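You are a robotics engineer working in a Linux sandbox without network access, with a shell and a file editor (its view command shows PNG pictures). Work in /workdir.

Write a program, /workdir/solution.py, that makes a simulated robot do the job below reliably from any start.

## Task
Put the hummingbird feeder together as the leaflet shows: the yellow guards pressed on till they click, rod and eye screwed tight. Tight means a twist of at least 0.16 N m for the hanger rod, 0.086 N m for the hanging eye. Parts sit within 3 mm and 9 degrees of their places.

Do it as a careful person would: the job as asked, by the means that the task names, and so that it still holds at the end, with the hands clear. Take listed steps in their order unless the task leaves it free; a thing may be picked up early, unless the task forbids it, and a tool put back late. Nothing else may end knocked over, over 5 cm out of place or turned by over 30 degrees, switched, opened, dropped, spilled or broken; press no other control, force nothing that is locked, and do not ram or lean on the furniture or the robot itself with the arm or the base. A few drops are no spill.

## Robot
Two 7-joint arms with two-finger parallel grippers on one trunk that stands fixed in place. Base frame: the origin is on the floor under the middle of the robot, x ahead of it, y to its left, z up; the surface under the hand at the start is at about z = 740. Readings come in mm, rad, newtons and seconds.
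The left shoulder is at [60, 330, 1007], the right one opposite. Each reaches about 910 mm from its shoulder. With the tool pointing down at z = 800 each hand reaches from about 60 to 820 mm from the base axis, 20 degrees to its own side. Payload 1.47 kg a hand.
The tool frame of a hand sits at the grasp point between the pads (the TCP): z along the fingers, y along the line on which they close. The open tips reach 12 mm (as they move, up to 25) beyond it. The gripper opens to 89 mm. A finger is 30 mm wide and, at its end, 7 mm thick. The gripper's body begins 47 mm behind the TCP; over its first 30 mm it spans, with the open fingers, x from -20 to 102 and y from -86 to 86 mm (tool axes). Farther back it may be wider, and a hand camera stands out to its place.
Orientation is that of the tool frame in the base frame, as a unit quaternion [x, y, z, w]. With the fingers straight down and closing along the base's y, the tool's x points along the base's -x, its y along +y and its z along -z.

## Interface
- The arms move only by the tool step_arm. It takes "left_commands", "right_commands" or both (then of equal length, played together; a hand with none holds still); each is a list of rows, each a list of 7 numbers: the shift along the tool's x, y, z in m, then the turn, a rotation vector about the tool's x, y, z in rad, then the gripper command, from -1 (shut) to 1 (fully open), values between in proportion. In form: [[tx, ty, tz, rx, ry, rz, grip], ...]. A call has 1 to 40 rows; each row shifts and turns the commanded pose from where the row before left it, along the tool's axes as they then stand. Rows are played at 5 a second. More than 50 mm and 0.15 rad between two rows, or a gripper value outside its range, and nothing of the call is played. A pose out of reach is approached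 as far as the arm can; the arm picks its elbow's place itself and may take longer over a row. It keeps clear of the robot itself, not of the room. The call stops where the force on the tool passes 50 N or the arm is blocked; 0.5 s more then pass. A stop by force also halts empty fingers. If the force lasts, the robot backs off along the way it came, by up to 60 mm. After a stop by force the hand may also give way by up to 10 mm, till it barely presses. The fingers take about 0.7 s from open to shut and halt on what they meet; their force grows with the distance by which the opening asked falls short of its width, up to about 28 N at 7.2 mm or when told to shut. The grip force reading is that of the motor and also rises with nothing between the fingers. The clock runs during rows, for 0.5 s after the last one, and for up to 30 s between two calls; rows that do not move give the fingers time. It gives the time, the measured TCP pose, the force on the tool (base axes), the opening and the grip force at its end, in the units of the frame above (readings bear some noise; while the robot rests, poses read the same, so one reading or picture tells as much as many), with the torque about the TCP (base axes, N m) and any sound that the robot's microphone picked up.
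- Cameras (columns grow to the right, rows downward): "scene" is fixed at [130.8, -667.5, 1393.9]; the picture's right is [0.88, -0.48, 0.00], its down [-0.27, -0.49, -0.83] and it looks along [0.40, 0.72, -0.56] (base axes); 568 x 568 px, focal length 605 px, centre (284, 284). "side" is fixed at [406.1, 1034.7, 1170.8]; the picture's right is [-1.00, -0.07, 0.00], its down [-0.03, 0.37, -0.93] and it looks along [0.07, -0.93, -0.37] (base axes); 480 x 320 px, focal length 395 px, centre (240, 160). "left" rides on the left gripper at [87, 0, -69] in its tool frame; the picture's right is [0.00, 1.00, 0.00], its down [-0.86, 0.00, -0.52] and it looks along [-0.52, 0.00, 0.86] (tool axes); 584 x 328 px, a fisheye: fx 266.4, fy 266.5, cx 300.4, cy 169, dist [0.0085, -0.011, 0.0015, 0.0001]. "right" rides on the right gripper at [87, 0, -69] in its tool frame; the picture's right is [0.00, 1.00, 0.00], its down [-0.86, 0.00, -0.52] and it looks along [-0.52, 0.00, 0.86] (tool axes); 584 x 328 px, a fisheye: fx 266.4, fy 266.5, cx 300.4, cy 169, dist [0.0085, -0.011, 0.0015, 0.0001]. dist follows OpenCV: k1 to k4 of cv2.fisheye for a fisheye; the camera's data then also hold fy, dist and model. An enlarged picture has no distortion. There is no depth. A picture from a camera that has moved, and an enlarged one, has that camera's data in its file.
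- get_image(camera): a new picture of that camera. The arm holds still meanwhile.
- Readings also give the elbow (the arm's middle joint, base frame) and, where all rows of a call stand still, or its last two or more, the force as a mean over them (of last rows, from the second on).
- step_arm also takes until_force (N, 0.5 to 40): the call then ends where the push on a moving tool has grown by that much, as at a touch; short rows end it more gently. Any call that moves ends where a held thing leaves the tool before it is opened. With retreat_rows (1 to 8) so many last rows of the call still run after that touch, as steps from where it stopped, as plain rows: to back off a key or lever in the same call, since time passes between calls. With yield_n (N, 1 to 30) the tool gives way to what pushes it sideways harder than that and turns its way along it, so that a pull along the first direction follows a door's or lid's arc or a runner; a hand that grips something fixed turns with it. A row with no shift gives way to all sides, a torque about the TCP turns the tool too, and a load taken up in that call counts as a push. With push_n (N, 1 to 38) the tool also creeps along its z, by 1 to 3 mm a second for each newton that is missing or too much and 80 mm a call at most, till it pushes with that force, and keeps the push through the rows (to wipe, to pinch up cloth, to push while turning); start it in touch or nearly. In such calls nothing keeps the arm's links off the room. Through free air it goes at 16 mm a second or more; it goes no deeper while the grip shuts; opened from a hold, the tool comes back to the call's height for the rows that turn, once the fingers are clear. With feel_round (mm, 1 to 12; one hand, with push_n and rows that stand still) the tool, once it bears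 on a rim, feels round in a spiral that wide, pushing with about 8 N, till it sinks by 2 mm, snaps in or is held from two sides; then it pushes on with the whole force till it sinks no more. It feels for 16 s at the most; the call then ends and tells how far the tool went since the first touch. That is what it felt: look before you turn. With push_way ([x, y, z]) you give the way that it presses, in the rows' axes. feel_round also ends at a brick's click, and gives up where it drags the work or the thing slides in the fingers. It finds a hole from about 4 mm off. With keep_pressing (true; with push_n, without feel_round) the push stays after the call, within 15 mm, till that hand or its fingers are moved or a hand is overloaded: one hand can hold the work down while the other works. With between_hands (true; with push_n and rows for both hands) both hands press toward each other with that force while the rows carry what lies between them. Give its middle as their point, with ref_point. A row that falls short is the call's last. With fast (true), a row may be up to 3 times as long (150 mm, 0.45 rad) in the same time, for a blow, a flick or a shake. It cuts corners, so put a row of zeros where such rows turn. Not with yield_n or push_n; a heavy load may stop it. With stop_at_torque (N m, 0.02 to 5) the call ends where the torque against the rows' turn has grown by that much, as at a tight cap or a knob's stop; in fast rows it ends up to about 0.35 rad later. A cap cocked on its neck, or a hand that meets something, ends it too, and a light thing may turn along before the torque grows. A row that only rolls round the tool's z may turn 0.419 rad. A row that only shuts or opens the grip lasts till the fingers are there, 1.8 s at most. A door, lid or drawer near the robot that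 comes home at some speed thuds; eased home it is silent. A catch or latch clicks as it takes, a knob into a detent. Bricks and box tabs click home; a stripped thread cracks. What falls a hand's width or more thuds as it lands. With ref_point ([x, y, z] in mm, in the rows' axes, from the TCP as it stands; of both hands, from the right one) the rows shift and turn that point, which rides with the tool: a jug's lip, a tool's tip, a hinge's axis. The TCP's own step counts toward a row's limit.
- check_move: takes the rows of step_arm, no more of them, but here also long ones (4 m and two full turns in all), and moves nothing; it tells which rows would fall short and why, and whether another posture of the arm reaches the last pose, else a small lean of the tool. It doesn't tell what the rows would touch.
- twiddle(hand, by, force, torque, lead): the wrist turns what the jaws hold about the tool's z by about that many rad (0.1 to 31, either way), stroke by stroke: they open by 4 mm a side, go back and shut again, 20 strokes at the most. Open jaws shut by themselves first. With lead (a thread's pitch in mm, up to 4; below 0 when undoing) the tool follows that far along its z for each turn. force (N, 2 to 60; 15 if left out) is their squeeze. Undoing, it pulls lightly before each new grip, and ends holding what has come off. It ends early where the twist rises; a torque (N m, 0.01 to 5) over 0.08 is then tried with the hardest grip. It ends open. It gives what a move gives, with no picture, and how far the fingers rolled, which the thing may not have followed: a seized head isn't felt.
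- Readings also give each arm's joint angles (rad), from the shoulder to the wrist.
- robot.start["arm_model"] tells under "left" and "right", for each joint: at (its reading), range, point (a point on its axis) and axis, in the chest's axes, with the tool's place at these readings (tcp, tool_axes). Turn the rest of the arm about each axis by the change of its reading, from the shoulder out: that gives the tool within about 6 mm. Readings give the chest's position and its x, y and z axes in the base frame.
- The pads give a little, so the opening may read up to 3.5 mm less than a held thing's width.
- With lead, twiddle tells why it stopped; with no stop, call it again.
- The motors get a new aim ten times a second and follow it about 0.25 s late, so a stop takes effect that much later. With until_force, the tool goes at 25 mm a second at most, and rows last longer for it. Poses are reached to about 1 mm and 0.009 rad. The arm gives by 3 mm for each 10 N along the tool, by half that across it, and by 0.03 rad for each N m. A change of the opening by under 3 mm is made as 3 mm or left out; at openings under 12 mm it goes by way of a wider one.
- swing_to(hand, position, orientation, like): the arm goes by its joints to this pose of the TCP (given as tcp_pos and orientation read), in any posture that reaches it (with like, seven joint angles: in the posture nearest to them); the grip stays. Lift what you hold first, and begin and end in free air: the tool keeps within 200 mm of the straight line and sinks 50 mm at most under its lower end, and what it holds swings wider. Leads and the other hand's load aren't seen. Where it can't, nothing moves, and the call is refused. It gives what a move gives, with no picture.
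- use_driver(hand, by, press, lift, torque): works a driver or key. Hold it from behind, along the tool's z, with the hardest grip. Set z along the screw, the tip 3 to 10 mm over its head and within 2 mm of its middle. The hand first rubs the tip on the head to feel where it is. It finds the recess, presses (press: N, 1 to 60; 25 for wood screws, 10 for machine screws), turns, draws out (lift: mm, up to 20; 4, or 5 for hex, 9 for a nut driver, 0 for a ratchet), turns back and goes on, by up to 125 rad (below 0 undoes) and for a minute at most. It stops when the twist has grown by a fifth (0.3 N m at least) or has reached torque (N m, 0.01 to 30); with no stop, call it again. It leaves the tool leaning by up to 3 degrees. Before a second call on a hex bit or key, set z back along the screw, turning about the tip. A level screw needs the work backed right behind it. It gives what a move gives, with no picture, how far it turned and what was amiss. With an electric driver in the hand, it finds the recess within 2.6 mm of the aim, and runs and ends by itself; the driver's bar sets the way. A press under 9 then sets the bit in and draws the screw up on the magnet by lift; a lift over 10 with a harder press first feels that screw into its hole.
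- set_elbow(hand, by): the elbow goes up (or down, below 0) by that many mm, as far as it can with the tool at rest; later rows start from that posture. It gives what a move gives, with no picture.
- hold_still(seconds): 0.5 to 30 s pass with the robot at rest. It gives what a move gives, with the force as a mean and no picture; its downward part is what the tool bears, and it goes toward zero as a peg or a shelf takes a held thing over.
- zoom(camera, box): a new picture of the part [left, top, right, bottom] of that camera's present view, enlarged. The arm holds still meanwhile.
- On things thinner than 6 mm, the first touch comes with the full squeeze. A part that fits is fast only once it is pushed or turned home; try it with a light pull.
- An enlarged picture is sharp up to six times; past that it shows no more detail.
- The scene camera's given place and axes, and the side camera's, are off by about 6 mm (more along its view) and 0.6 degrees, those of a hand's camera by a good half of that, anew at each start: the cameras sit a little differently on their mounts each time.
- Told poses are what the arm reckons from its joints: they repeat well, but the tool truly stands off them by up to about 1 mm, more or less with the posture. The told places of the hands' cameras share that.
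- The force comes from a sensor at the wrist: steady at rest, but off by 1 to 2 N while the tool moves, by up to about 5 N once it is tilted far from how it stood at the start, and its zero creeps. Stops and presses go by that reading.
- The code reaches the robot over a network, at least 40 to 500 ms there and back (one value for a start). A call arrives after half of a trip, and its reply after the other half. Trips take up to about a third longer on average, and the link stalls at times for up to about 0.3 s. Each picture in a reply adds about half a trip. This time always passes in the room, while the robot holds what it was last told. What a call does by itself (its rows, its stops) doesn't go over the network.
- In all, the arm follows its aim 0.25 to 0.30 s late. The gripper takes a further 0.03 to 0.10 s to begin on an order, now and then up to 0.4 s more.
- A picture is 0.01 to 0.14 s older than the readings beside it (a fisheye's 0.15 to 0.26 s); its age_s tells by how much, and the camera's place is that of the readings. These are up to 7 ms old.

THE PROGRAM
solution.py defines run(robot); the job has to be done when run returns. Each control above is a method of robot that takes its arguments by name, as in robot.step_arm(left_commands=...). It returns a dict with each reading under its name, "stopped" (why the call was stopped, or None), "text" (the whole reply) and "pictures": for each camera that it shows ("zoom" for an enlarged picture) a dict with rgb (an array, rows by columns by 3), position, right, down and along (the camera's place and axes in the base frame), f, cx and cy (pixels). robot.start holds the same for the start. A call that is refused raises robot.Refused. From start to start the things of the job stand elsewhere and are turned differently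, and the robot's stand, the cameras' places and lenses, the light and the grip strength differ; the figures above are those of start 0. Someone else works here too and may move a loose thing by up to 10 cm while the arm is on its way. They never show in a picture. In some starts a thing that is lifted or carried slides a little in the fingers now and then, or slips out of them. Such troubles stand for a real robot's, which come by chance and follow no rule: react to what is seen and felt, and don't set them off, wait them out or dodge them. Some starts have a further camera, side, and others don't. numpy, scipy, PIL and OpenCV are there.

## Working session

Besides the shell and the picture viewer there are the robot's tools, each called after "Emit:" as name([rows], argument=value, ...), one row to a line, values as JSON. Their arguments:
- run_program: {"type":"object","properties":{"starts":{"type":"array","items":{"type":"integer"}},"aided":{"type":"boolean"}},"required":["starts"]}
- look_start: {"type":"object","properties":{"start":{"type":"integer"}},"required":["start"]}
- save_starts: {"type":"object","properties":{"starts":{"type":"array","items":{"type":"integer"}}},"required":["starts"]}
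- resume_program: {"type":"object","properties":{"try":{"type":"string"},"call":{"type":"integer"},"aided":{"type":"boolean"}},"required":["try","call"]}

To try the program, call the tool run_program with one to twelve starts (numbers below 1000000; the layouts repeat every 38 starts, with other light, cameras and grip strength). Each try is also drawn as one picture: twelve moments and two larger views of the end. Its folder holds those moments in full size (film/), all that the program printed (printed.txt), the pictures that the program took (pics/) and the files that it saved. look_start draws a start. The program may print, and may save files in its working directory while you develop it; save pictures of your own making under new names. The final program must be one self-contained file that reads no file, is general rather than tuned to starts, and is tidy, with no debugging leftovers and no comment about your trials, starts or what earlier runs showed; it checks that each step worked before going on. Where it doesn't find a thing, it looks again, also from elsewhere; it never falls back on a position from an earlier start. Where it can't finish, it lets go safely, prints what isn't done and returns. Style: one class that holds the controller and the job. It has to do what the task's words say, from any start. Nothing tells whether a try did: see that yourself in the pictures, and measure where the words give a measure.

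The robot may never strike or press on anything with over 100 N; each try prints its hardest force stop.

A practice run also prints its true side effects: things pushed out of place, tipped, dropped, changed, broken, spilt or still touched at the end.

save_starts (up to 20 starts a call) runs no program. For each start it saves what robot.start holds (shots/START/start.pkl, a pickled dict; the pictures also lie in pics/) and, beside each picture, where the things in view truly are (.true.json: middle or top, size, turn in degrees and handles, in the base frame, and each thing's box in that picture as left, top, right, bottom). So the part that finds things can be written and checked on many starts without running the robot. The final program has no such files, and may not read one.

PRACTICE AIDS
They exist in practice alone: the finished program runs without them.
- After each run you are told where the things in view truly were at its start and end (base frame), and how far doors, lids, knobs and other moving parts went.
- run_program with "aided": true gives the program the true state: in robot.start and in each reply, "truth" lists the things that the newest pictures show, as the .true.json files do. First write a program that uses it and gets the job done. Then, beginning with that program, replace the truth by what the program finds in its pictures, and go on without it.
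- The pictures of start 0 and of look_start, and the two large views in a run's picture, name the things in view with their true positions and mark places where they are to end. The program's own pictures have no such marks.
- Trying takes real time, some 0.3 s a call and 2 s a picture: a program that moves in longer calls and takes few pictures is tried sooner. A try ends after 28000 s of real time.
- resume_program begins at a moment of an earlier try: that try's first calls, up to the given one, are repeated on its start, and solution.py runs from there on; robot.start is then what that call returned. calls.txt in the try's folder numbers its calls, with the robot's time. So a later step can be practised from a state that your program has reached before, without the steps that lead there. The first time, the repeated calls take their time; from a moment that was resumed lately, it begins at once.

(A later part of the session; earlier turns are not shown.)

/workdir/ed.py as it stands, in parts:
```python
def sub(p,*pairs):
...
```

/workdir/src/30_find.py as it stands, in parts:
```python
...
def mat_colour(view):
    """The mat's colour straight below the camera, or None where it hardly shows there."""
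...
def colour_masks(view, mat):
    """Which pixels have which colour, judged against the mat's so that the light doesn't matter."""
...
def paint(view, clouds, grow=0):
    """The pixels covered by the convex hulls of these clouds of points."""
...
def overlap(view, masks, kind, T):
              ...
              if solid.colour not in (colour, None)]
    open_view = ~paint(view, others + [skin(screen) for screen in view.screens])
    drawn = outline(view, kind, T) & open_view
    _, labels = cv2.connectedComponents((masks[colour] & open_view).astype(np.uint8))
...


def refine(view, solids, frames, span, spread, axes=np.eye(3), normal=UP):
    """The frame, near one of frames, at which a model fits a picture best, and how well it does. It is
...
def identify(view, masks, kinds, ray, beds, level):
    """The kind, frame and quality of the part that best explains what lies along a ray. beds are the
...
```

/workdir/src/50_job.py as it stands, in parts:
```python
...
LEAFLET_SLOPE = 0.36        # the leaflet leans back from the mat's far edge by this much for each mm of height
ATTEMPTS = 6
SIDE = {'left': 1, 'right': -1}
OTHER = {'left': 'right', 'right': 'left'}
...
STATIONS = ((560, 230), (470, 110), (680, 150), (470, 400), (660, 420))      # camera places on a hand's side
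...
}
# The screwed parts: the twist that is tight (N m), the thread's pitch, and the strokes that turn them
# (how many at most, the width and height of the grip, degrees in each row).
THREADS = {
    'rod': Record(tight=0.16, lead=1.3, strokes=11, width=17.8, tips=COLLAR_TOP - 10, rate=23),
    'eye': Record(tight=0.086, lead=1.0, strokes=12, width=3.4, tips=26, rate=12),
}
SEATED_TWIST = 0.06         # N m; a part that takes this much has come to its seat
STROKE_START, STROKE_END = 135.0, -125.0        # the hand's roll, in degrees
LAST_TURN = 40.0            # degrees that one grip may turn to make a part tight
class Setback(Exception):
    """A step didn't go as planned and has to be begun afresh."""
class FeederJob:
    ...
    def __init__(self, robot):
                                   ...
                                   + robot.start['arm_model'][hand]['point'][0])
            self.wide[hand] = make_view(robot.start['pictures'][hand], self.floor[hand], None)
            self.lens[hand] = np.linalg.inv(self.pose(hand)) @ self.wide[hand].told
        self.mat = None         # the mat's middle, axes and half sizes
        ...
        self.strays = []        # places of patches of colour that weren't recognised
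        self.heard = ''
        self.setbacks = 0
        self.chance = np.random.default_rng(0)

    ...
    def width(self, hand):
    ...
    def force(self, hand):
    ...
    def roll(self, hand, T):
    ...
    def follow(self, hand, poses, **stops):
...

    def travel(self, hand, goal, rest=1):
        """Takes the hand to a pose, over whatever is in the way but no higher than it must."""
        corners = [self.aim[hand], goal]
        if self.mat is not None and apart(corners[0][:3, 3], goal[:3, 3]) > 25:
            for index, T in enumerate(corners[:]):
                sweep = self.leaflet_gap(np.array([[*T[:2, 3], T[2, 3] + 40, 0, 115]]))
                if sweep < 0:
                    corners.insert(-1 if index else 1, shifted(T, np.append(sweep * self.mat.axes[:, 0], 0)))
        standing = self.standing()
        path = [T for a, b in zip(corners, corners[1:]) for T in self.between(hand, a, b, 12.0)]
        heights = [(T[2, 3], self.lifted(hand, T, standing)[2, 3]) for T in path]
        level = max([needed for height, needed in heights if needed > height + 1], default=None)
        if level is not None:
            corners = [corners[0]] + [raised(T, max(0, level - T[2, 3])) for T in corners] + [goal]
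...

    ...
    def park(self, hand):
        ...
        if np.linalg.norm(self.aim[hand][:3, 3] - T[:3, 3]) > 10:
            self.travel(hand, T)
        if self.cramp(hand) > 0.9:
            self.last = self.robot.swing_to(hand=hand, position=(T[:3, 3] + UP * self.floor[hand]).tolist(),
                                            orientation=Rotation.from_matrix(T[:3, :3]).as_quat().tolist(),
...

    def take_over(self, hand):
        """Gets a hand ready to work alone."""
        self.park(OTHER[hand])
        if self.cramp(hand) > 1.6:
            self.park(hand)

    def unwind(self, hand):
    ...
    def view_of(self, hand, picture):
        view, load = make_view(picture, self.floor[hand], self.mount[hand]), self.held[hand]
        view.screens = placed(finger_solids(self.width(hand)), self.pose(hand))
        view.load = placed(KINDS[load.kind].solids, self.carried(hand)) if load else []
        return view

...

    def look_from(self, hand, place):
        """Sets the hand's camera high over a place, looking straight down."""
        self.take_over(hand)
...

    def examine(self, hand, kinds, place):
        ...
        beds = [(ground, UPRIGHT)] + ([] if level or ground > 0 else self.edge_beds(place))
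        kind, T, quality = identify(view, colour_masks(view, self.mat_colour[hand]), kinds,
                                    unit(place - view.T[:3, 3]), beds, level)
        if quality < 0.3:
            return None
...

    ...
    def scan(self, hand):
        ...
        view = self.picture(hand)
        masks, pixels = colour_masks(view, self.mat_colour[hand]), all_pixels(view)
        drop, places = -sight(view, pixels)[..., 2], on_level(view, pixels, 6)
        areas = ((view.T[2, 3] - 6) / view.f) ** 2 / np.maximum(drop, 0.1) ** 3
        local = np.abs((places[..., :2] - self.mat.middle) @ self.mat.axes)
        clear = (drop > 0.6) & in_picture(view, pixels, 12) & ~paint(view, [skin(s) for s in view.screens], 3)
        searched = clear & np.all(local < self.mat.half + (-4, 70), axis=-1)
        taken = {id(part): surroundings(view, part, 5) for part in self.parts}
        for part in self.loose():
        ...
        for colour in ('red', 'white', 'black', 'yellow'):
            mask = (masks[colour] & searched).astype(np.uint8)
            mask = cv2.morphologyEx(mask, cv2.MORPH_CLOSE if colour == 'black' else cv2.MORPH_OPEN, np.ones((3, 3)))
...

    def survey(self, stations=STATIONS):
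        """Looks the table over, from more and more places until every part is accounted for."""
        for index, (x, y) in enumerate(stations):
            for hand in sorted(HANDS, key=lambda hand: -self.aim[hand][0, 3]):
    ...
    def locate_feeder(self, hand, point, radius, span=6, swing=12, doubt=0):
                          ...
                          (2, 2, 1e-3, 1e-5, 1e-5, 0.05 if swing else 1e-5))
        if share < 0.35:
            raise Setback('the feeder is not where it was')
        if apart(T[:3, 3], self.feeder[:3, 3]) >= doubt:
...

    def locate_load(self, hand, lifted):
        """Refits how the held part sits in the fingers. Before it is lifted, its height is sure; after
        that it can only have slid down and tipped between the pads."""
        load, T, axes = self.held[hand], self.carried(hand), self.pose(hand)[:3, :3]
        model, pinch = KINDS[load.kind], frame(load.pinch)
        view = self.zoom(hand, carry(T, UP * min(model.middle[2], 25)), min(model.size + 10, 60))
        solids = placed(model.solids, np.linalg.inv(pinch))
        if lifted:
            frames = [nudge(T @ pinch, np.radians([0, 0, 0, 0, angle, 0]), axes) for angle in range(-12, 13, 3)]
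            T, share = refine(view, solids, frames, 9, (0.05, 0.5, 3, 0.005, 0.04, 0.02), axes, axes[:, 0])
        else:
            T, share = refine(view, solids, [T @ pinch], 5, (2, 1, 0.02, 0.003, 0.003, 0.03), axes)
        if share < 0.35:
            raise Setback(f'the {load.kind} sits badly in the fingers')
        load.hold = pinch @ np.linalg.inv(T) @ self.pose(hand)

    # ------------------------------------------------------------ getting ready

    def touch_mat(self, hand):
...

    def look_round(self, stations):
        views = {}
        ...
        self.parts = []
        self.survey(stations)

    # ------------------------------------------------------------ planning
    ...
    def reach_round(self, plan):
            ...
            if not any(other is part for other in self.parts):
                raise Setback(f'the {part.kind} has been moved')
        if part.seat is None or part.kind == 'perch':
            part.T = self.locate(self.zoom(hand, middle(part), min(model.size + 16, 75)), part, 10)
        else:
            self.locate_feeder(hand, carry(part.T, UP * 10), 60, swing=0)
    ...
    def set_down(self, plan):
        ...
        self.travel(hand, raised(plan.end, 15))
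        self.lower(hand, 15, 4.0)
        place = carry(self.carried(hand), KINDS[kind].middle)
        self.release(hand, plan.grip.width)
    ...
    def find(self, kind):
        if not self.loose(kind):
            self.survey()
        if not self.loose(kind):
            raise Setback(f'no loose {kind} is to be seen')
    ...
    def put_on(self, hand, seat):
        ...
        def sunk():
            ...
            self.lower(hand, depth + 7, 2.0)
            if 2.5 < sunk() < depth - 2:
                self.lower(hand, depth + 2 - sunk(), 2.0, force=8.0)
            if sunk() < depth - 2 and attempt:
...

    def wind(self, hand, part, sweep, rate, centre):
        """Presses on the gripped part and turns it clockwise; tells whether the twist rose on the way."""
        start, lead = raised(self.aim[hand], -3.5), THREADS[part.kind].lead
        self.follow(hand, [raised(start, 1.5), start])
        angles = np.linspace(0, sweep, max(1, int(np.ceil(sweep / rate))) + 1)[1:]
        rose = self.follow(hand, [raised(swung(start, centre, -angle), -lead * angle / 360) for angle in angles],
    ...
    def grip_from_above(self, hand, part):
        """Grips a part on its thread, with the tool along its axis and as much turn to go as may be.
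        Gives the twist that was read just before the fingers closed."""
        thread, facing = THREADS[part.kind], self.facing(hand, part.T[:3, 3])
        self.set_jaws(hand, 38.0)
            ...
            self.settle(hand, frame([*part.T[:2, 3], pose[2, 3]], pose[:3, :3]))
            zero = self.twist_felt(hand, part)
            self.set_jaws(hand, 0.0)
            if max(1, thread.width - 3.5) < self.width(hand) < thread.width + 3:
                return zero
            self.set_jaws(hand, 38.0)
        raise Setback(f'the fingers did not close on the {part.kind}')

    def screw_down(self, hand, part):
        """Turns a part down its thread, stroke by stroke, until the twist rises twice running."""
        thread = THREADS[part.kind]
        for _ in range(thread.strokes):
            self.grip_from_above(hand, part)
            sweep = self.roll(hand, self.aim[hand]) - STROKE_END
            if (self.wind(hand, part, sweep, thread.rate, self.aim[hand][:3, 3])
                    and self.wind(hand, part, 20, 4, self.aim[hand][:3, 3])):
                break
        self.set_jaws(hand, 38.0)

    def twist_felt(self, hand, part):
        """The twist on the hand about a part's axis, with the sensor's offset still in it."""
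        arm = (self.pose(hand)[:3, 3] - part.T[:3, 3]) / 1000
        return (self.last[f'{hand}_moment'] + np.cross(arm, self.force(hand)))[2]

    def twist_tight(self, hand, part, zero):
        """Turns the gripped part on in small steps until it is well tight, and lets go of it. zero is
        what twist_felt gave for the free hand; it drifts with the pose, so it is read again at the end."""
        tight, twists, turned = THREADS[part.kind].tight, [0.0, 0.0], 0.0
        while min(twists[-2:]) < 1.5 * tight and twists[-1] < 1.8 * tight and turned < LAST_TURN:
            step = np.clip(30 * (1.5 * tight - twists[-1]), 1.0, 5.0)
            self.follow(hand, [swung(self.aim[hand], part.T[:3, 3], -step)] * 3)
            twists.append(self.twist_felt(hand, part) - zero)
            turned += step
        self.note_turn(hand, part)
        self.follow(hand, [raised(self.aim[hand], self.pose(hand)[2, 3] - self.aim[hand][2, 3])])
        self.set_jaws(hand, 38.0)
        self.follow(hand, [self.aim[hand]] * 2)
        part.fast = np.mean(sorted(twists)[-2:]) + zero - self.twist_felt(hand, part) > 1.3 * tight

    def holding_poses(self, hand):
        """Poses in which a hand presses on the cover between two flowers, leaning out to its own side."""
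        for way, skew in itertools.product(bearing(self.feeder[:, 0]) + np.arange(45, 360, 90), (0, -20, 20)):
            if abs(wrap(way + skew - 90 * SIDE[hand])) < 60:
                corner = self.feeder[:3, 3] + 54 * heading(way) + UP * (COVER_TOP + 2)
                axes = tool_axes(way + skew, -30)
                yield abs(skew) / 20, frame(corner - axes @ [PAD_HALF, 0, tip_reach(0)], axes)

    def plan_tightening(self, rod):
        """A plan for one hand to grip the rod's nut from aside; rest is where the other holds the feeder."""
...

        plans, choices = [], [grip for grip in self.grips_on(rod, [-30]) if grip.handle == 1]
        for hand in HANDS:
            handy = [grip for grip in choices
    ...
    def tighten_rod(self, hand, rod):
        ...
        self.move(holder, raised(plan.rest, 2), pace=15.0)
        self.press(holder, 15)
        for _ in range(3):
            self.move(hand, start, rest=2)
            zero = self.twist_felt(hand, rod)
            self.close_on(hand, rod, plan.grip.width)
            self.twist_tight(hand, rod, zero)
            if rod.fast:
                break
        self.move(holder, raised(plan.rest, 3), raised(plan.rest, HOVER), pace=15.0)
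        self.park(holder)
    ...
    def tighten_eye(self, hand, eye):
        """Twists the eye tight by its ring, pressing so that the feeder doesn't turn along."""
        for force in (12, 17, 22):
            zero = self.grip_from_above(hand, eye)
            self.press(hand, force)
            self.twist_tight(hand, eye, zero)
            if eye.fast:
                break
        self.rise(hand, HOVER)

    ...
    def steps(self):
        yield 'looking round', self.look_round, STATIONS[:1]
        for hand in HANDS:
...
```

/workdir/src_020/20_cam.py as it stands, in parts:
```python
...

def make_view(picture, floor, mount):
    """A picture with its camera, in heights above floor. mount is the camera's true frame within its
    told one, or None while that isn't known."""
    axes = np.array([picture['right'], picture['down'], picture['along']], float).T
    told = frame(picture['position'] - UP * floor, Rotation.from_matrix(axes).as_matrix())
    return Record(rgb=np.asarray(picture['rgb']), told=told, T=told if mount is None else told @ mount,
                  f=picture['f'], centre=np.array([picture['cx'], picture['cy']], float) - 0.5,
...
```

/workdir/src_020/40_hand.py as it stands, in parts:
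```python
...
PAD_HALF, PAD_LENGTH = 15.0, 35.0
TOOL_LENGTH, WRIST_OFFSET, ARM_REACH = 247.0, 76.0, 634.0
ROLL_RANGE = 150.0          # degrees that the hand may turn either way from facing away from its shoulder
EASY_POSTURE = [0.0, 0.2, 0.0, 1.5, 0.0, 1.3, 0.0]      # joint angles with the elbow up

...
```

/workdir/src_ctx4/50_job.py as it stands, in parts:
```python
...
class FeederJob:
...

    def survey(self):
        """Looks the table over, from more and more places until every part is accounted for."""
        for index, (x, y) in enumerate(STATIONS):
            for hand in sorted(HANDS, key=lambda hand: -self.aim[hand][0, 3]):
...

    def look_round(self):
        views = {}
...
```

View /workdir/v/a.png

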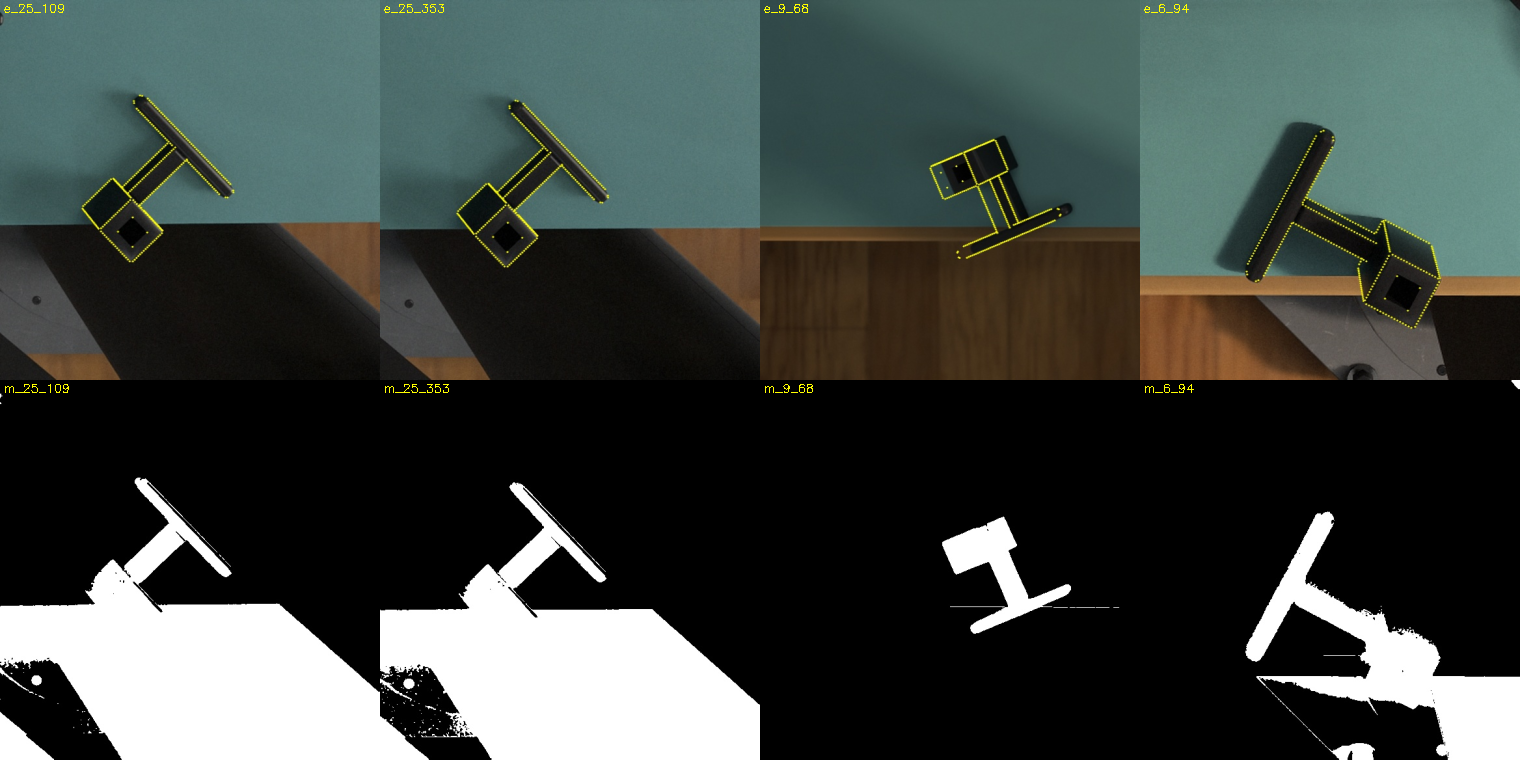

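```bash
cd /workdir && cat > /tmp/e.py <<'E'
from ed import sub
sub('20_cam.py',
'''def make_view(picture, floor, mount):
    """A picture with its camera, in heights above floor. mount is the camera's true frame within its
    told one, or None while that isn't known."""
    axes = np.array([picture['right'], picture['down'], picture['along']], float).T
    told = frame(picture['position'] - UP * floor, Rotation.from_matrix(axes).as_matrix())
''','''def camera_axes(picture):
    return Rotation.from_matrix(np.array([picture['right'], picture['down'], picture['along']], float).T).as_matrix()


def make_view(picture, place, mount):
    """A picture with its camera, which is told to be at place. mount is the camera's true frame
    within its told one, or None while that isn't known."""
    told = frame(place, camera_axes(picture))
''')
sub('30_find.py',
'''    open_view = ~paint(view, others + [skin(screen) for screen in view.screens])
''','''    open_view = masks['table'] & ~paint(view, others + [skin(screen) for screen in view.screens])
''')
sub('40_hand.py',
'''TOOL_LENGTH, WRIST_OFFSET, ARM_REACH = 247.0, 76.0, 634.0
''','''TOOL_LENGTH, WRIST_OFFSET, ARM_REACH = 247.0, 76.0, 634.0
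SENSOR = np.array([0.0, 0.0, -148.0])       # the force sensor's place in the tool's frame
''')
sub('50_job.py',
'ATTEMPTS = 6','ATTEMPTS = 8',
'''# The screwed parts: the twist that is tight (N m), the thread's pitch, and the strokes that turn them
# (how many at most, the width and height of the grip, degrees in each row).
THREADS = {
    'rod': Record(tight=0.16, lead=1.3, strokes=11, width=17.8, tips=COLLAR_TOP - 10, rate=23),
    'eye': Record(tight=0.086, lead=1.0, strokes=12, width=3.4, tips=26, rate=12),
}
''','''# The screwed parts: the twist that is tight and the one to aim at (N m), the thread's pitch, and the
# width and height of the grip that turns them down.
THREADS = {
    'rod': Record(tight=0.16, aim=0.29, lead=1.3, width=17.8, tips=COLLAR_TOP - 10),
    'eye': Record(tight=0.086, aim=0.19, lead=1.0, width=3.4, tips=26),
}
STROKES = 13                # at most, to turn a part down its thread
''',
'''            self.wide[hand] = make_view(robot.start['pictures'][hand], self.floor[hand], None)
''','''            picture = robot.start['pictures'][hand]
            self.wide[hand] = make_view(picture, picture['position'] - UP * self.floor[hand], None)
''',
'''        self.heard = ''
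        self.setbacks = 0
''','''        self.idle = None        # what the turning hand's sensor read while it was free
        self.heard = ''
        self.setbacks = 0
''',
'''    def travel(self, hand, goal, rest=1):
        """Takes the hand to a pose, over whatever is in the way but no higher than it must."""
''','''    def cross(self, hand, goal, rest=1):
        """Takes the hand to a pose, over whatever is in the way but no higher than it must."""
''',
'''            self.travel(hand, T)
        if self.cramp(hand) > 0.9:
''','''            self.cross(hand, T)
        if self.cramp(hand) > 0.7:
''',
'''    def take_over(self, hand):
        """Gets a hand ready to work alone."""
        self.park(OTHER[hand])
        if self.cramp(hand) > 1.6:
            self.park(hand)
''','''    def travel(self, hand, goal, rest=1):
        """Takes the hand to a pose; an arm that winds itself up on the way sets out afresh from the side."""
        self.cross(hand, goal, rest)
        if self.cramp(hand) > 2.3:
            self.park(hand)
            self.cross(hand, goal, rest)

    def take_over(self, hand):
        """Gets a hand ready to work alone."""
        self.park(OTHER[hand])
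        if self.cramp(hand) > 1.6:
            self.park(hand)
''',
'''        view, load = make_view(picture, self.floor[hand], self.mount[hand]), self.held[hand]
        view.screens = placed(finger_solids(self.width(hand)), self.pose(hand))
''','''        """A hand camera's picture. Its place is reckoned from the tool's reading, so that the two agree."""
        pose, lens, load = self.pose(hand), self.lens[hand], self.held[hand]
        view = make_view(picture, pose[:3, 3] + camera_axes(picture) @ lens[:3, :3].T @ lens[:3, 3], self.mount[hand])
        view.screens = placed(finger_solids(self.width(hand)), pose)
''',
'''    def look_from(self, hand, place):
''','''    def colours(self, hand, view):
        """A picture's colour masks, and under 'table' the pixels that show where parts can lie."""
        local = np.abs((on_level(view, all_pixels(view), 6)[..., :2] - self.mat.middle) @ self.mat.axes)
        return {**colour_masks(view, self.mat_colour[hand]), 'table': np.all(local < self.mat.half + (-4, 70), axis=-1)}

    def look_from(self, hand, place):
''',
'''        kind, T, quality = identify(view, colour_masks(view, self.mat_colour[hand]), kinds,
                                    unit(place - view.T[:3, 3]), beds, level)
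''','''        kind, T, quality = identify(view, self.colours(hand, view), kinds, unit(place - view.T[:3, 3]), beds, level)
''',
'''        masks, pixels = colour_masks(view, self.mat_colour[hand]), all_pixels(view)
        drop, places = -sight(view, pixels)[..., 2], on_level(view, pixels, 6)
''','''        masks, pixels = self.colours(hand, view), all_pixels(view)
        drop = -sight(view, pixels)[..., 2]
''',
'''        local = np.abs((places[..., :2] - self.mat.middle) @ self.mat.axes)
        clear = (drop''','''        clear = (drop''',
'''        searched = clear & np.all(local < self.mat.half + (-4, 70), axis=-1)
''','',
'''(masks[colour] & searched).astype''','''(masks[colour] & masks['table'] & clear).astype''',
'''    def survey(self, stations=STATIONS):''','''    def survey(self):''',
'''enumerate(stations):''','''enumerate(STATIONS):''',
'''        if share < 0.35:
            raise Setback('the feeder is not where it was')''','''        if share < 0.25:
            raise Setback('the feeder is not where it was')''',
'''    def look_round(self, stations):''','''    def look_round(self):''',
'''        self.survey(stations)
''','''        self.survey()
''',
'''self.look_round, STATIONS[:1]''','self.look_round',
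'''self.look_round, STATIONS''','self.look_round',
)
import re
s=open('src/50_job.py').read()
a=s.index('    def locate_load('); b=s.index('    # ------------------------------------------------------------ getting ready')
s=s[:a]+'''    def locate_load(self, hand, lifted):
        """Refits how the held part sits in the fingers. One that has slid since it was lifted can't be
        located well enough to go over a peg, and has to be set down and gripped anew."""
        load, T, axes = self.held[hand], self.carried(hand), self.pose(hand)[:3, :3]
        model, pinch = KINDS[load.kind], frame(load.pinch)
        view = self.zoom(hand, carry(T, UP * min(model.middle[2], 25)), min(model.size + 10, 60))
        solids, before = placed(model.solids, np.linalg.inv(pinch)), T @ pinch
        T, share = refine(view, solids, [before], 5, (2, 1, 0.02, 0.003, 0.003, 0.03), axes)
        slid = lifted and (share < 0.4 or apart(T[:3, 3], before[:3, 3]) > 1.2)
        if slid:
            frames = [nudge(before, np.radians([0, 0, 0, 0, angle, 0]), axes) for angle in range(-12, 13, 3)]
            T, share = refine(view, solids, frames, 9, (0.05, 0.5, 3, 0.005, 0.04, 0.02), axes, axes[:, 0])
        if share > 0.35:
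            load.hold = pinch @ np.linalg.inv(T) @ self.pose(hand)
        if slid or share <= 0.35:
            raise Setback(f'the {load.kind} sits badly in the fingers')

'''+s[b:]
open('src/50_job.py','w').write(s)
sub('50_job.py',
'''                raise Setback(f'the {part.kind} has been moved')
''','''                raise Setback(f'the {part.kind} has been moved')
            if clearance(hand_columns(part.T @ grip.hold, self.opening[hand]), self.standing(part)) < 0:
                raise Setback(f'something is in the way of the {part.kind}')
''',
'''        self.lower(hand, 15, 4.0)
        place =''','''        self.lower(hand, 27, 4.0)
        place =''',
'''            if 2.5 < sunk() < depth - 2:
                self.lower''','''            if sunk() < depth - 2:
                self.lower''',
# screwing
'''    def wind(self, hand, part, sweep, rate, centre):
        """Presses on the gripped part and turns it clockwise; tells whether the twist rose on the way."""
        start, lead = raised(self.aim[hand], -3.5), THREADS[part.kind].lead
''','''    def wind(self, hand, part, sweep, rate, centre):
        """Presses on the gripped part and turns it clockwise about centre, by rate degrees in each row.
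        Tells whether the twist rose on the way."""
        start, lead = raised(self.aim[hand], -3.5), THREADS[part.kind].lead
''',
'''        """Grips a part on its thread, with the tool along its axis and as much turn to go as may be.
        Gives the twist that was read just before the fingers closed."""
''','''        """Grips a part on its thread, with the tool along its axis and as much turn to go as may be."""
''',
'''            zero = self.twist_felt(hand, part)
            self.set_jaws(hand, 0.0)
            if max(1, thread.width - 3.5) < self.width(hand) < thread.width + 3:
                return zero
            self.set_jaws(hand, 38.0)
        raise Setback(f'the fingers did not close on the {part.kind}')
''','''            self.tare(hand, part)
            self.set_jaws(hand, 0.0)
            if max(1, thread.width - 3.5) < self.width(hand) < thread.width + 3:
                return
            self.set_jaws(hand, 38.0)
        self.forget(part)
        raise Setback(f'the {part.kind} is not on its thread')
''')
s=open('src/50_job.py').read()
a=s.index('    def screw_down('); b=s.index('    def holding_poses(')
s=s[:a]+'''    def screw_down(self, hand, part):
        """Turns a part down its thread, stroke by stroke, until the twist rises twice running."""
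        def to_go():
            return self.roll(hand, self.aim[hand]) - STROKE_END

        for _ in range(STROKES):
            self.grip_from_above(hand, part)
            while to_go() > 0 and self.wind(hand, part, to_go(), 12, self.aim[hand][:3, 3]):
                if self.wind(hand, part, 20, 4, self.aim[hand][:3, 3]):
                    self.set_jaws(hand, 38.0)
                    return
        raise Setback(f'the {part.kind} does not come to its seat')

    def tare(self, hand, part):
        """Notes what the sensor of a free hand reads."""
        self.idle = Record(force=self.force(hand), twist=0.0)
        self.idle.twist = self.twist_felt(hand, part)

    def twist_felt(self, hand, part):
        """The twist on the hand about a part's axis. The sensor's false force acts at the sensor itself."""
        tool, sensor = (carry(self.pose(hand), [np.zeros(3), SENSOR]) - part.T[:3, 3]) / 1000
        moment = self.last[f'{hand}_moment'] + np.cross(tool, self.force(hand)) - np.cross(sensor, self.idle.force)
        return moment[2] - self.idle.twist

    def twist_tight(self, hand, part):
        """Turns the gripped part on in small steps until it is well tight, and lets go of it. Tells
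        whether another grip is worth while."""
        thread, twists, turned = THREADS[part.kind], [0.0, 0.0], 0.0
        while min(twists[-2:]) < thread.aim and twists[-1] < 1.15 * thread.aim and turned < LAST_TURN:
            step = np.clip(30 * (thread.aim - twists[-1]), 1.0, 5.0)
            self.follow(hand, [swung(self.aim[hand], part.T[:3, 3], -step)] * 3)
            twists.append(self.twist_felt(hand, part))
            turned += step
        self.note_turn(hand, part)
        self.follow(hand, [raised(self.aim[hand], self.pose(hand)[2, 3] - self.aim[hand][2, 3])])
        self.set_jaws(hand, 38.0)
        self.follow(hand, [self.aim[hand]] * 2)
        twist = np.mean(sorted(twists)[-2:]) - max(0.0, self.twist_felt(hand, part))
        part.fast = part.fast or twist > 1.3 * thread.tight
        return SEATED_TWIST < twist < 0.85 * thread.aim

'''+s[b:]
open('src/50_job.py','w').write(s)
sub('50_job.py',
'''        plans, choices = [], [grip for grip in self.grips_on(rod, [-30]) if grip.handle == 1]
''','''        plans, choices = [], [grip for grip in self.grips_on(rod, [-30])      # the wrist has to pass the rod's top
                              if grip.handle == 1 and np.hypot(*grip.hold[:2, 3]) > 12]
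''',
'''        self.press(holder, 15)
        for _ in range(3):
            self.move(hand, start, rest=2)
            zero = self.twist_felt(hand, rod)
            self.close_on(hand, rod, plan.grip.width)
            self.twist_tight(hand, rod, zero)
            if rod.fast:
                break
''','''        self.press(holder, 24)
        for _ in range(3):
            self.move(hand, start, rest=2)
            self.tare(hand, rod)
            self.close_on(hand, rod, plan.grip.width)
            if not self.twist_tight(hand, rod):
                break
''',
'''        for force in (12, 17, 22):
            zero = self.grip_from_above(hand, eye)
            self.press(hand, force)
            self.twist_tight(hand, eye, zero)
            if eye.fast:
                break
''','''        for force in (18, 22, 22):
            self.grip_from_above(hand, eye)
            self.press(hand, force)
            if not self.twist_tight(hand, eye):
                break
''')
E
PYTHONPATH=$PYTHONPATH:/workdir python3 /tmp/e.py; cat mock.py; . ./sh.sh; grep -A22 "> tighten_eye" runs/020_start5/log.txt | tail -8 | cut -c1-150;  grep -A40 "> tighten_eye" runs/020_start5/log.txt | grep -A30 twist_tight | fmt | head -20
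```

```text
# kinematic dry run of the planner on the true layouts
from lib import *
from truths import truth
import sys,time,traceback
np.set_printoptions(precision=1,suppress=True,linewidth=200)
N={'feeder basin':'basin','feeder cover':'cover','port flower':'flower','bee guard':'guard','feeder perch':'perch','hanger rod':'rod','ant moat':'moat'}
class R:
    class Refused(Exception): pass
def matrect(s):
    st=pickle.load(open(f'shots/{s}/start.pkl','rb')); P=[]
    for h,p in st['pictures'].items():
        if h=='side' or (s==32 and h=='right'): continue
        v=make_view(p,746,np.eye(4)); r,g,b=v.rgb.reshape(-1,3).T+4.; t=(g>1.15*r)&(b>1.05*r)&(g>40); c=np.median([r[t],g[t],b[t]],axis=1) if t.mean()>.05 else None
        if c is None: continue
        m=cv2.morphologyEx((colour_masks(v,c)['mat']&(sight(v,all_pixels(v))[...,2]<-.4)).astype(np.uint8),cv2.MORPH_OPEN,np.ones((5,5)))
        _,l,t,_=cv2.connectedComponentsWithStats(m); P.append(on_level(v,all_pixels(v)[l==1+t[1:,4].argmax()],0)[:,:2])
    lo,hi=np.percentile(P[-1] if len(P)<2 else np.vstack(P),[.3,99.7],axis=0); return lo,hi
class M(FeederJob):
    def follow(s,h,poses,**k):
        for T in poses:
            d=np.linalg.inv(s.aim[h])@T; r=Rotation.from_matrix(d[:3,:3]).as_rotvec()
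            assert np.linalg.norm(d[:3,3])<=50 and np.linalg.norm(r)<=(.15 if np.hypot(*r[:2])>1e-4 else .419),(d,r)
            s.aim[h]=T
            w=T[:3,3]-247*T[:3,2]-s.shoulder[h]; a=w@T[:3,2]; s.maxs=max(s.maxs,np.hypot(a,np.linalg.norm(w-a*T[:3,2])-76))
            if s.mat is not None: s.minl=min(s.minl,s.leaflet_gap(s.bulk(h,T)))
        s.t+=len(poses)*.2+.7; s.n+=1; L=s.last=dict(s.last); L[h+'_tcp_pos']=T[:3,3]+[0,0,746]; L[h+'_orientation']=Rotation.from_matrix(T[:3,:3]).as_quat()
        if s.opening[h]: L[h+'_gripper_width']=s.opening[h]
        if s.turning: L[h+'_moment']=np.array(L[h+'_moment'])+[0,0,.02] if not s.opening[h] else np.zeros(3)
        if 'stop_at_torque' in k: s.k+=1; return s.k%10 in (0,9)
        return False
    def close_on(s,h,p,w): s.set_jaws(h,0.); s.last[h+'_gripper_width']=w
    def press(s,h,f,until=None): s.heard='snap'; s.last[h+'_gripper_width']=0; s.t+=8
    def look_round(s,st): pass
    def cramp(s,h): return 0
    def grip_from_above(s,h,p): s.thr=THREADS[p.kind].width; z=FeederJob.grip_from_above(s,h,p); s.thr=0; return z
    def width(s,h): return getattr(s,'thr',0) if getattr(s,'thr',0) and not s.opening[h] else FeederJob.width(s,h)
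    def touch_mat(s,h): pass
    def calibrate(s,h): pass
    def scan(s,h): pass
    def zoom(s,h,p,r):
        c=s.pose(h)@s.lens[h]; u=project(s.wide[h],p,c)
        if not in_picture(s.wide[h],u,10): s.note.append('OUT OF VIEW %s'%u)
        s.pics+=1; return None
    def locate(s,v,p,span): return p.T
    def locate_feeder(s,h,p,r,*a,**k): s.zoom(h,p,r)
    def locate_load(s,h,lifted): s.pics+=1
    def twist_tight(s,h,p,z): s.turning=1; FeederJob.twist_tight(s,h,p,z); s.turning=0
    def plan_tightening(s,rod):
        F=s.feeder; cs=[]
        for a in range(0,90,10):
            s.set_feeder(swung(F,F[:3,3],a))
            try: cs.append(FeederJob.plan_tightening(s,rod).cost)
            except Setback: cs.append(99)
        s.set_feeder(F); s.note.append('tight%.0f'%max(cs)); return FeederJob.plan_tightening(s,rod)
    def release(s,h,w):
        if s.held[h]: s.rel=s.carried(h)
        FeederJob.release(s,h,w)
    def examine(s,h,kinds,place):
        s.zoom(h,place,1); T=s.rel
        if lean(T)<40: T=frame([*T[:2,3],0],turn('z',bearing(T[:,0])))
        p=Record(kind=kinds[0],T=T,seat=None,level=True); s.parts.append(p); return p
    def set_down(s,p):
        T=p.part.T@p.grip.hold; s.note.append('%s(%.0f>%.0f c%.0f)'%(p.part.kind,np.degrees(np.arcsin(T[2,0])),np.degrees(np.arcsin(p.end[2,0])),p.cost)); return FeederJob.set_down(s,p)
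    def recover(s): s.note.append('RECOVER'); s.let_go()
for s in map(int,sys.argv[1:]) if sys.argv[1:] else range(38):
    r=R(); r.start=pickle.load(open(f'shots/{s}/start.pkl','rb')); j=M(r); j.t=j.n=j.k=j.pics=j.turning=j.maxs=0; j.minl=99; j.note=[]; t0=time.time()
    lo,hi=matrect(s); hi[0]=min(hi[0],lo[0]+440); j.mat=Record(middle=(lo+hi)/2,half=(hi-lo)/2,axes=np.eye(2))
    for t in truth(s):
        k=N[t['name']]; A=turn('z',t['yaw']+(30 if k=='flower' else 0))@(LYING if t['tilt']>60 else turn('x',t['tilt']))
        j.parts.append(Record(kind=k,T=resting(k,A,np.array(t['centre']),-6 if t['tilt'] else 0),seat=None,level=not t['tilt'] or t['tilt']>60))
    rng=np.random.default_rng(s)
    while 1:
        p=np.array([*rng.uniform(lo+30,hi-30),0]); T=resting('eye',turn('z',rng.uniform(0,360))@LYING,p,0)
        if gaps(columns('eye',T),j.standing())[0].min()>20 and p[1]<200: break
    j.parts.append(Record(kind='eye',T=T,seat=None,level=True))
    out=[]; print=lambda x:out.append(x)
    try: j.run()
    except Exception: out.append(traceback.format_exc()[-700:])
    del print
    print(s,'mat',lo.round(),hi.round(),'site',j.site[:2].round() if j.site is not None else None,'t%.0f n%d p%d cpu%.0f reach%.0f leaf%.0f'%(j.t,j.n,j.pics,time.time()-t0,j.maxs,j.minl),' '.join(j.note),[o for o in out if 'put together' not in o][:3] or '',flush=True)
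         twist 0.057
   832 R t1235 n3  [510.   74.2 227.1] e [0.4 1.2 8.4] y140 q23/25/-92 r4330 F [-2.7 -3.1 11. ] Mz 0.06 w 4.0 
         twist 0.060
   833 R t1236 n3  [509.8  74.6 227.1] e [0.2 1.6 8.4] y139 q23/25/-90 r4348 F [-2.8 -3.2 11.2] Mz 0.06 w 4.0 
         twist 0.062
   834 R t1237 n3  [508.9  75.1 227.2] e [-0.6  2.1  8.5] y138 q23/25/-89 r4365 F [-2.7 -3.2 11. ] Mz 0.06 w 4.0 
         twist 0.066
   835 R t1238 n3  [508.5  75.5 227.1] e [-1.   2.5  8.4] y136 q24/25/-87 r4379 F [-3.  -2.  10.6] Mz 0.08 w 4.0 

> twist_tight right eye@[510.  74. 176.] -0.019808163064246157
831 R n3  [510.2  73.4 227.2] e [0.6 0.4 8.5] y142 F [-2.8 -3.4 10.9] Mz 0.06 w 4.0    tw 0.057
832 R n3  [510.   74.2 227.1] e [0.4 1.2 8.4] y140 F [-2.7 -3.1 11. ] Mz 0.06 w 4.0    tw 0.060
833 R n3  [509.8  74.6 227.1] e [0.2 1.6 8.4] y139 F [-2.8 -3.2 11.2] Mz 0.06 w 4.0    tw 0.062
834 R n3  [508.9  75.1 227.2] e [-0.6  2.1  8.5] y138 F [-2.7 -3.2 11. ] Mz 0.06 w 4.0    tw 0.066
835 R n3  [508.5  75.5 227.1] e [-1.   2.5  8.4] y136 F [-3.  -2.  10.6] Mz 0.08 w 4.0    tw 0.087
836 R n3  [508.7  75.7 227.1] e [-0.8  2.7  8.4] y135 F [-3.1 -1.5 10.9] Mz 0.07 w 4.0    tw 0.077
837 R n3  [508.7  76.1 227.1] e [-0.8  3.1  8.4] y134 F [-3.5 -1.4 10.8] Mz 0.07 w 4.0    tw 0.079
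838 R n3  [508.9  76.6 227. ] e [-0.6  3.6  8.3] y133 F [-3.4 -1.3 10.8] Mz 0.06 w 4.0    tw 0.070
839 R n3  [508.9  76.5 227. ] e [-0.6  3.5  8.3] y132 F [-2.2  0.3 10.4] Mz 0.09 w 4.0    tw 0.096
840 R n3  [509.4  76.5 226.9] e [-0.1  3.5  8.2] y131 F [-1.2  1.2 10.1] Mz 0.05 w 4.0    tw 0.053
841 R n3  [509.7  76.5 226.9] e [0.3 3.5 8.2] y129 F [-0.6  1.1  9.9] Mz 0.08 w 4.0    tw 0.082
842 R n3  [510.2  76.  226.8] e [0.8 3.  8.1] y128 F [0.9 1.2 9.7] Mz 0.08 w 4.0    tw 0.079
843 R n3  [510.4  75.7 226.9] e [1.  2.7 8.2] y127 F [0.8 1.  9.4] Mz 0.08 w 4.0    tw 0.079
844 R n3  [510.6  75.5 226.9] e [1.2 2.5 8.2] y126 F [1.1 1.  9.5] Mz 0.09 w 4.0 
```

```bash
cd /workdir && ls && wc -l src/*.py && cat mk.sh build.py
```

```text
__pycache__
base.py
build.py
dbg.py
dev.py
e1.py
e2.py
e3.py
e4.py
e5.py
ed.py
exp.py
lib.py
loadset.pkl
loadset.py
mR.pkl
mR2.pkl
m_left.pkl
m_right.pkl
mk.sh
mock.py
mont.py
opt_crack.py
pics
rel.py
runs
sh.sh
shapefit.py
shots
solution.py
src
src_020
src_ctx4
src_old
start0
t1.py
t2.py
t3.py
t4.py
t5.py
t6.py
t7.py
t8.py
t9.py
t_basin.py
t_basin2.py
truths.py
v
    9 src/00_head.py
  197 src/10_geom.py
   95 src/15_parts.py
  163 src/20_cam.py
  106 src/30_find.py
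  138 src/40_hand.py
 1096 src/50_job.py
 1804 total
#!/bin/bash
# usage: mk.sh 'python statements'
cd /workdir; echo "$1" > /tmp/opt.py; python3 build.py dev.py /tmp/opt.py; python3 -m py_compile solution.py && echo built
import glob,sys
src='\n\n'.join(open(f).read().rstrip('\n')+'\n' for f in sorted(glob.glob('/workdir/src/*.py')))
for f in sys.argv[1:]: src+='\n\n'+open(f).read()
open('/workdir/solution.py','w').write(src)
```

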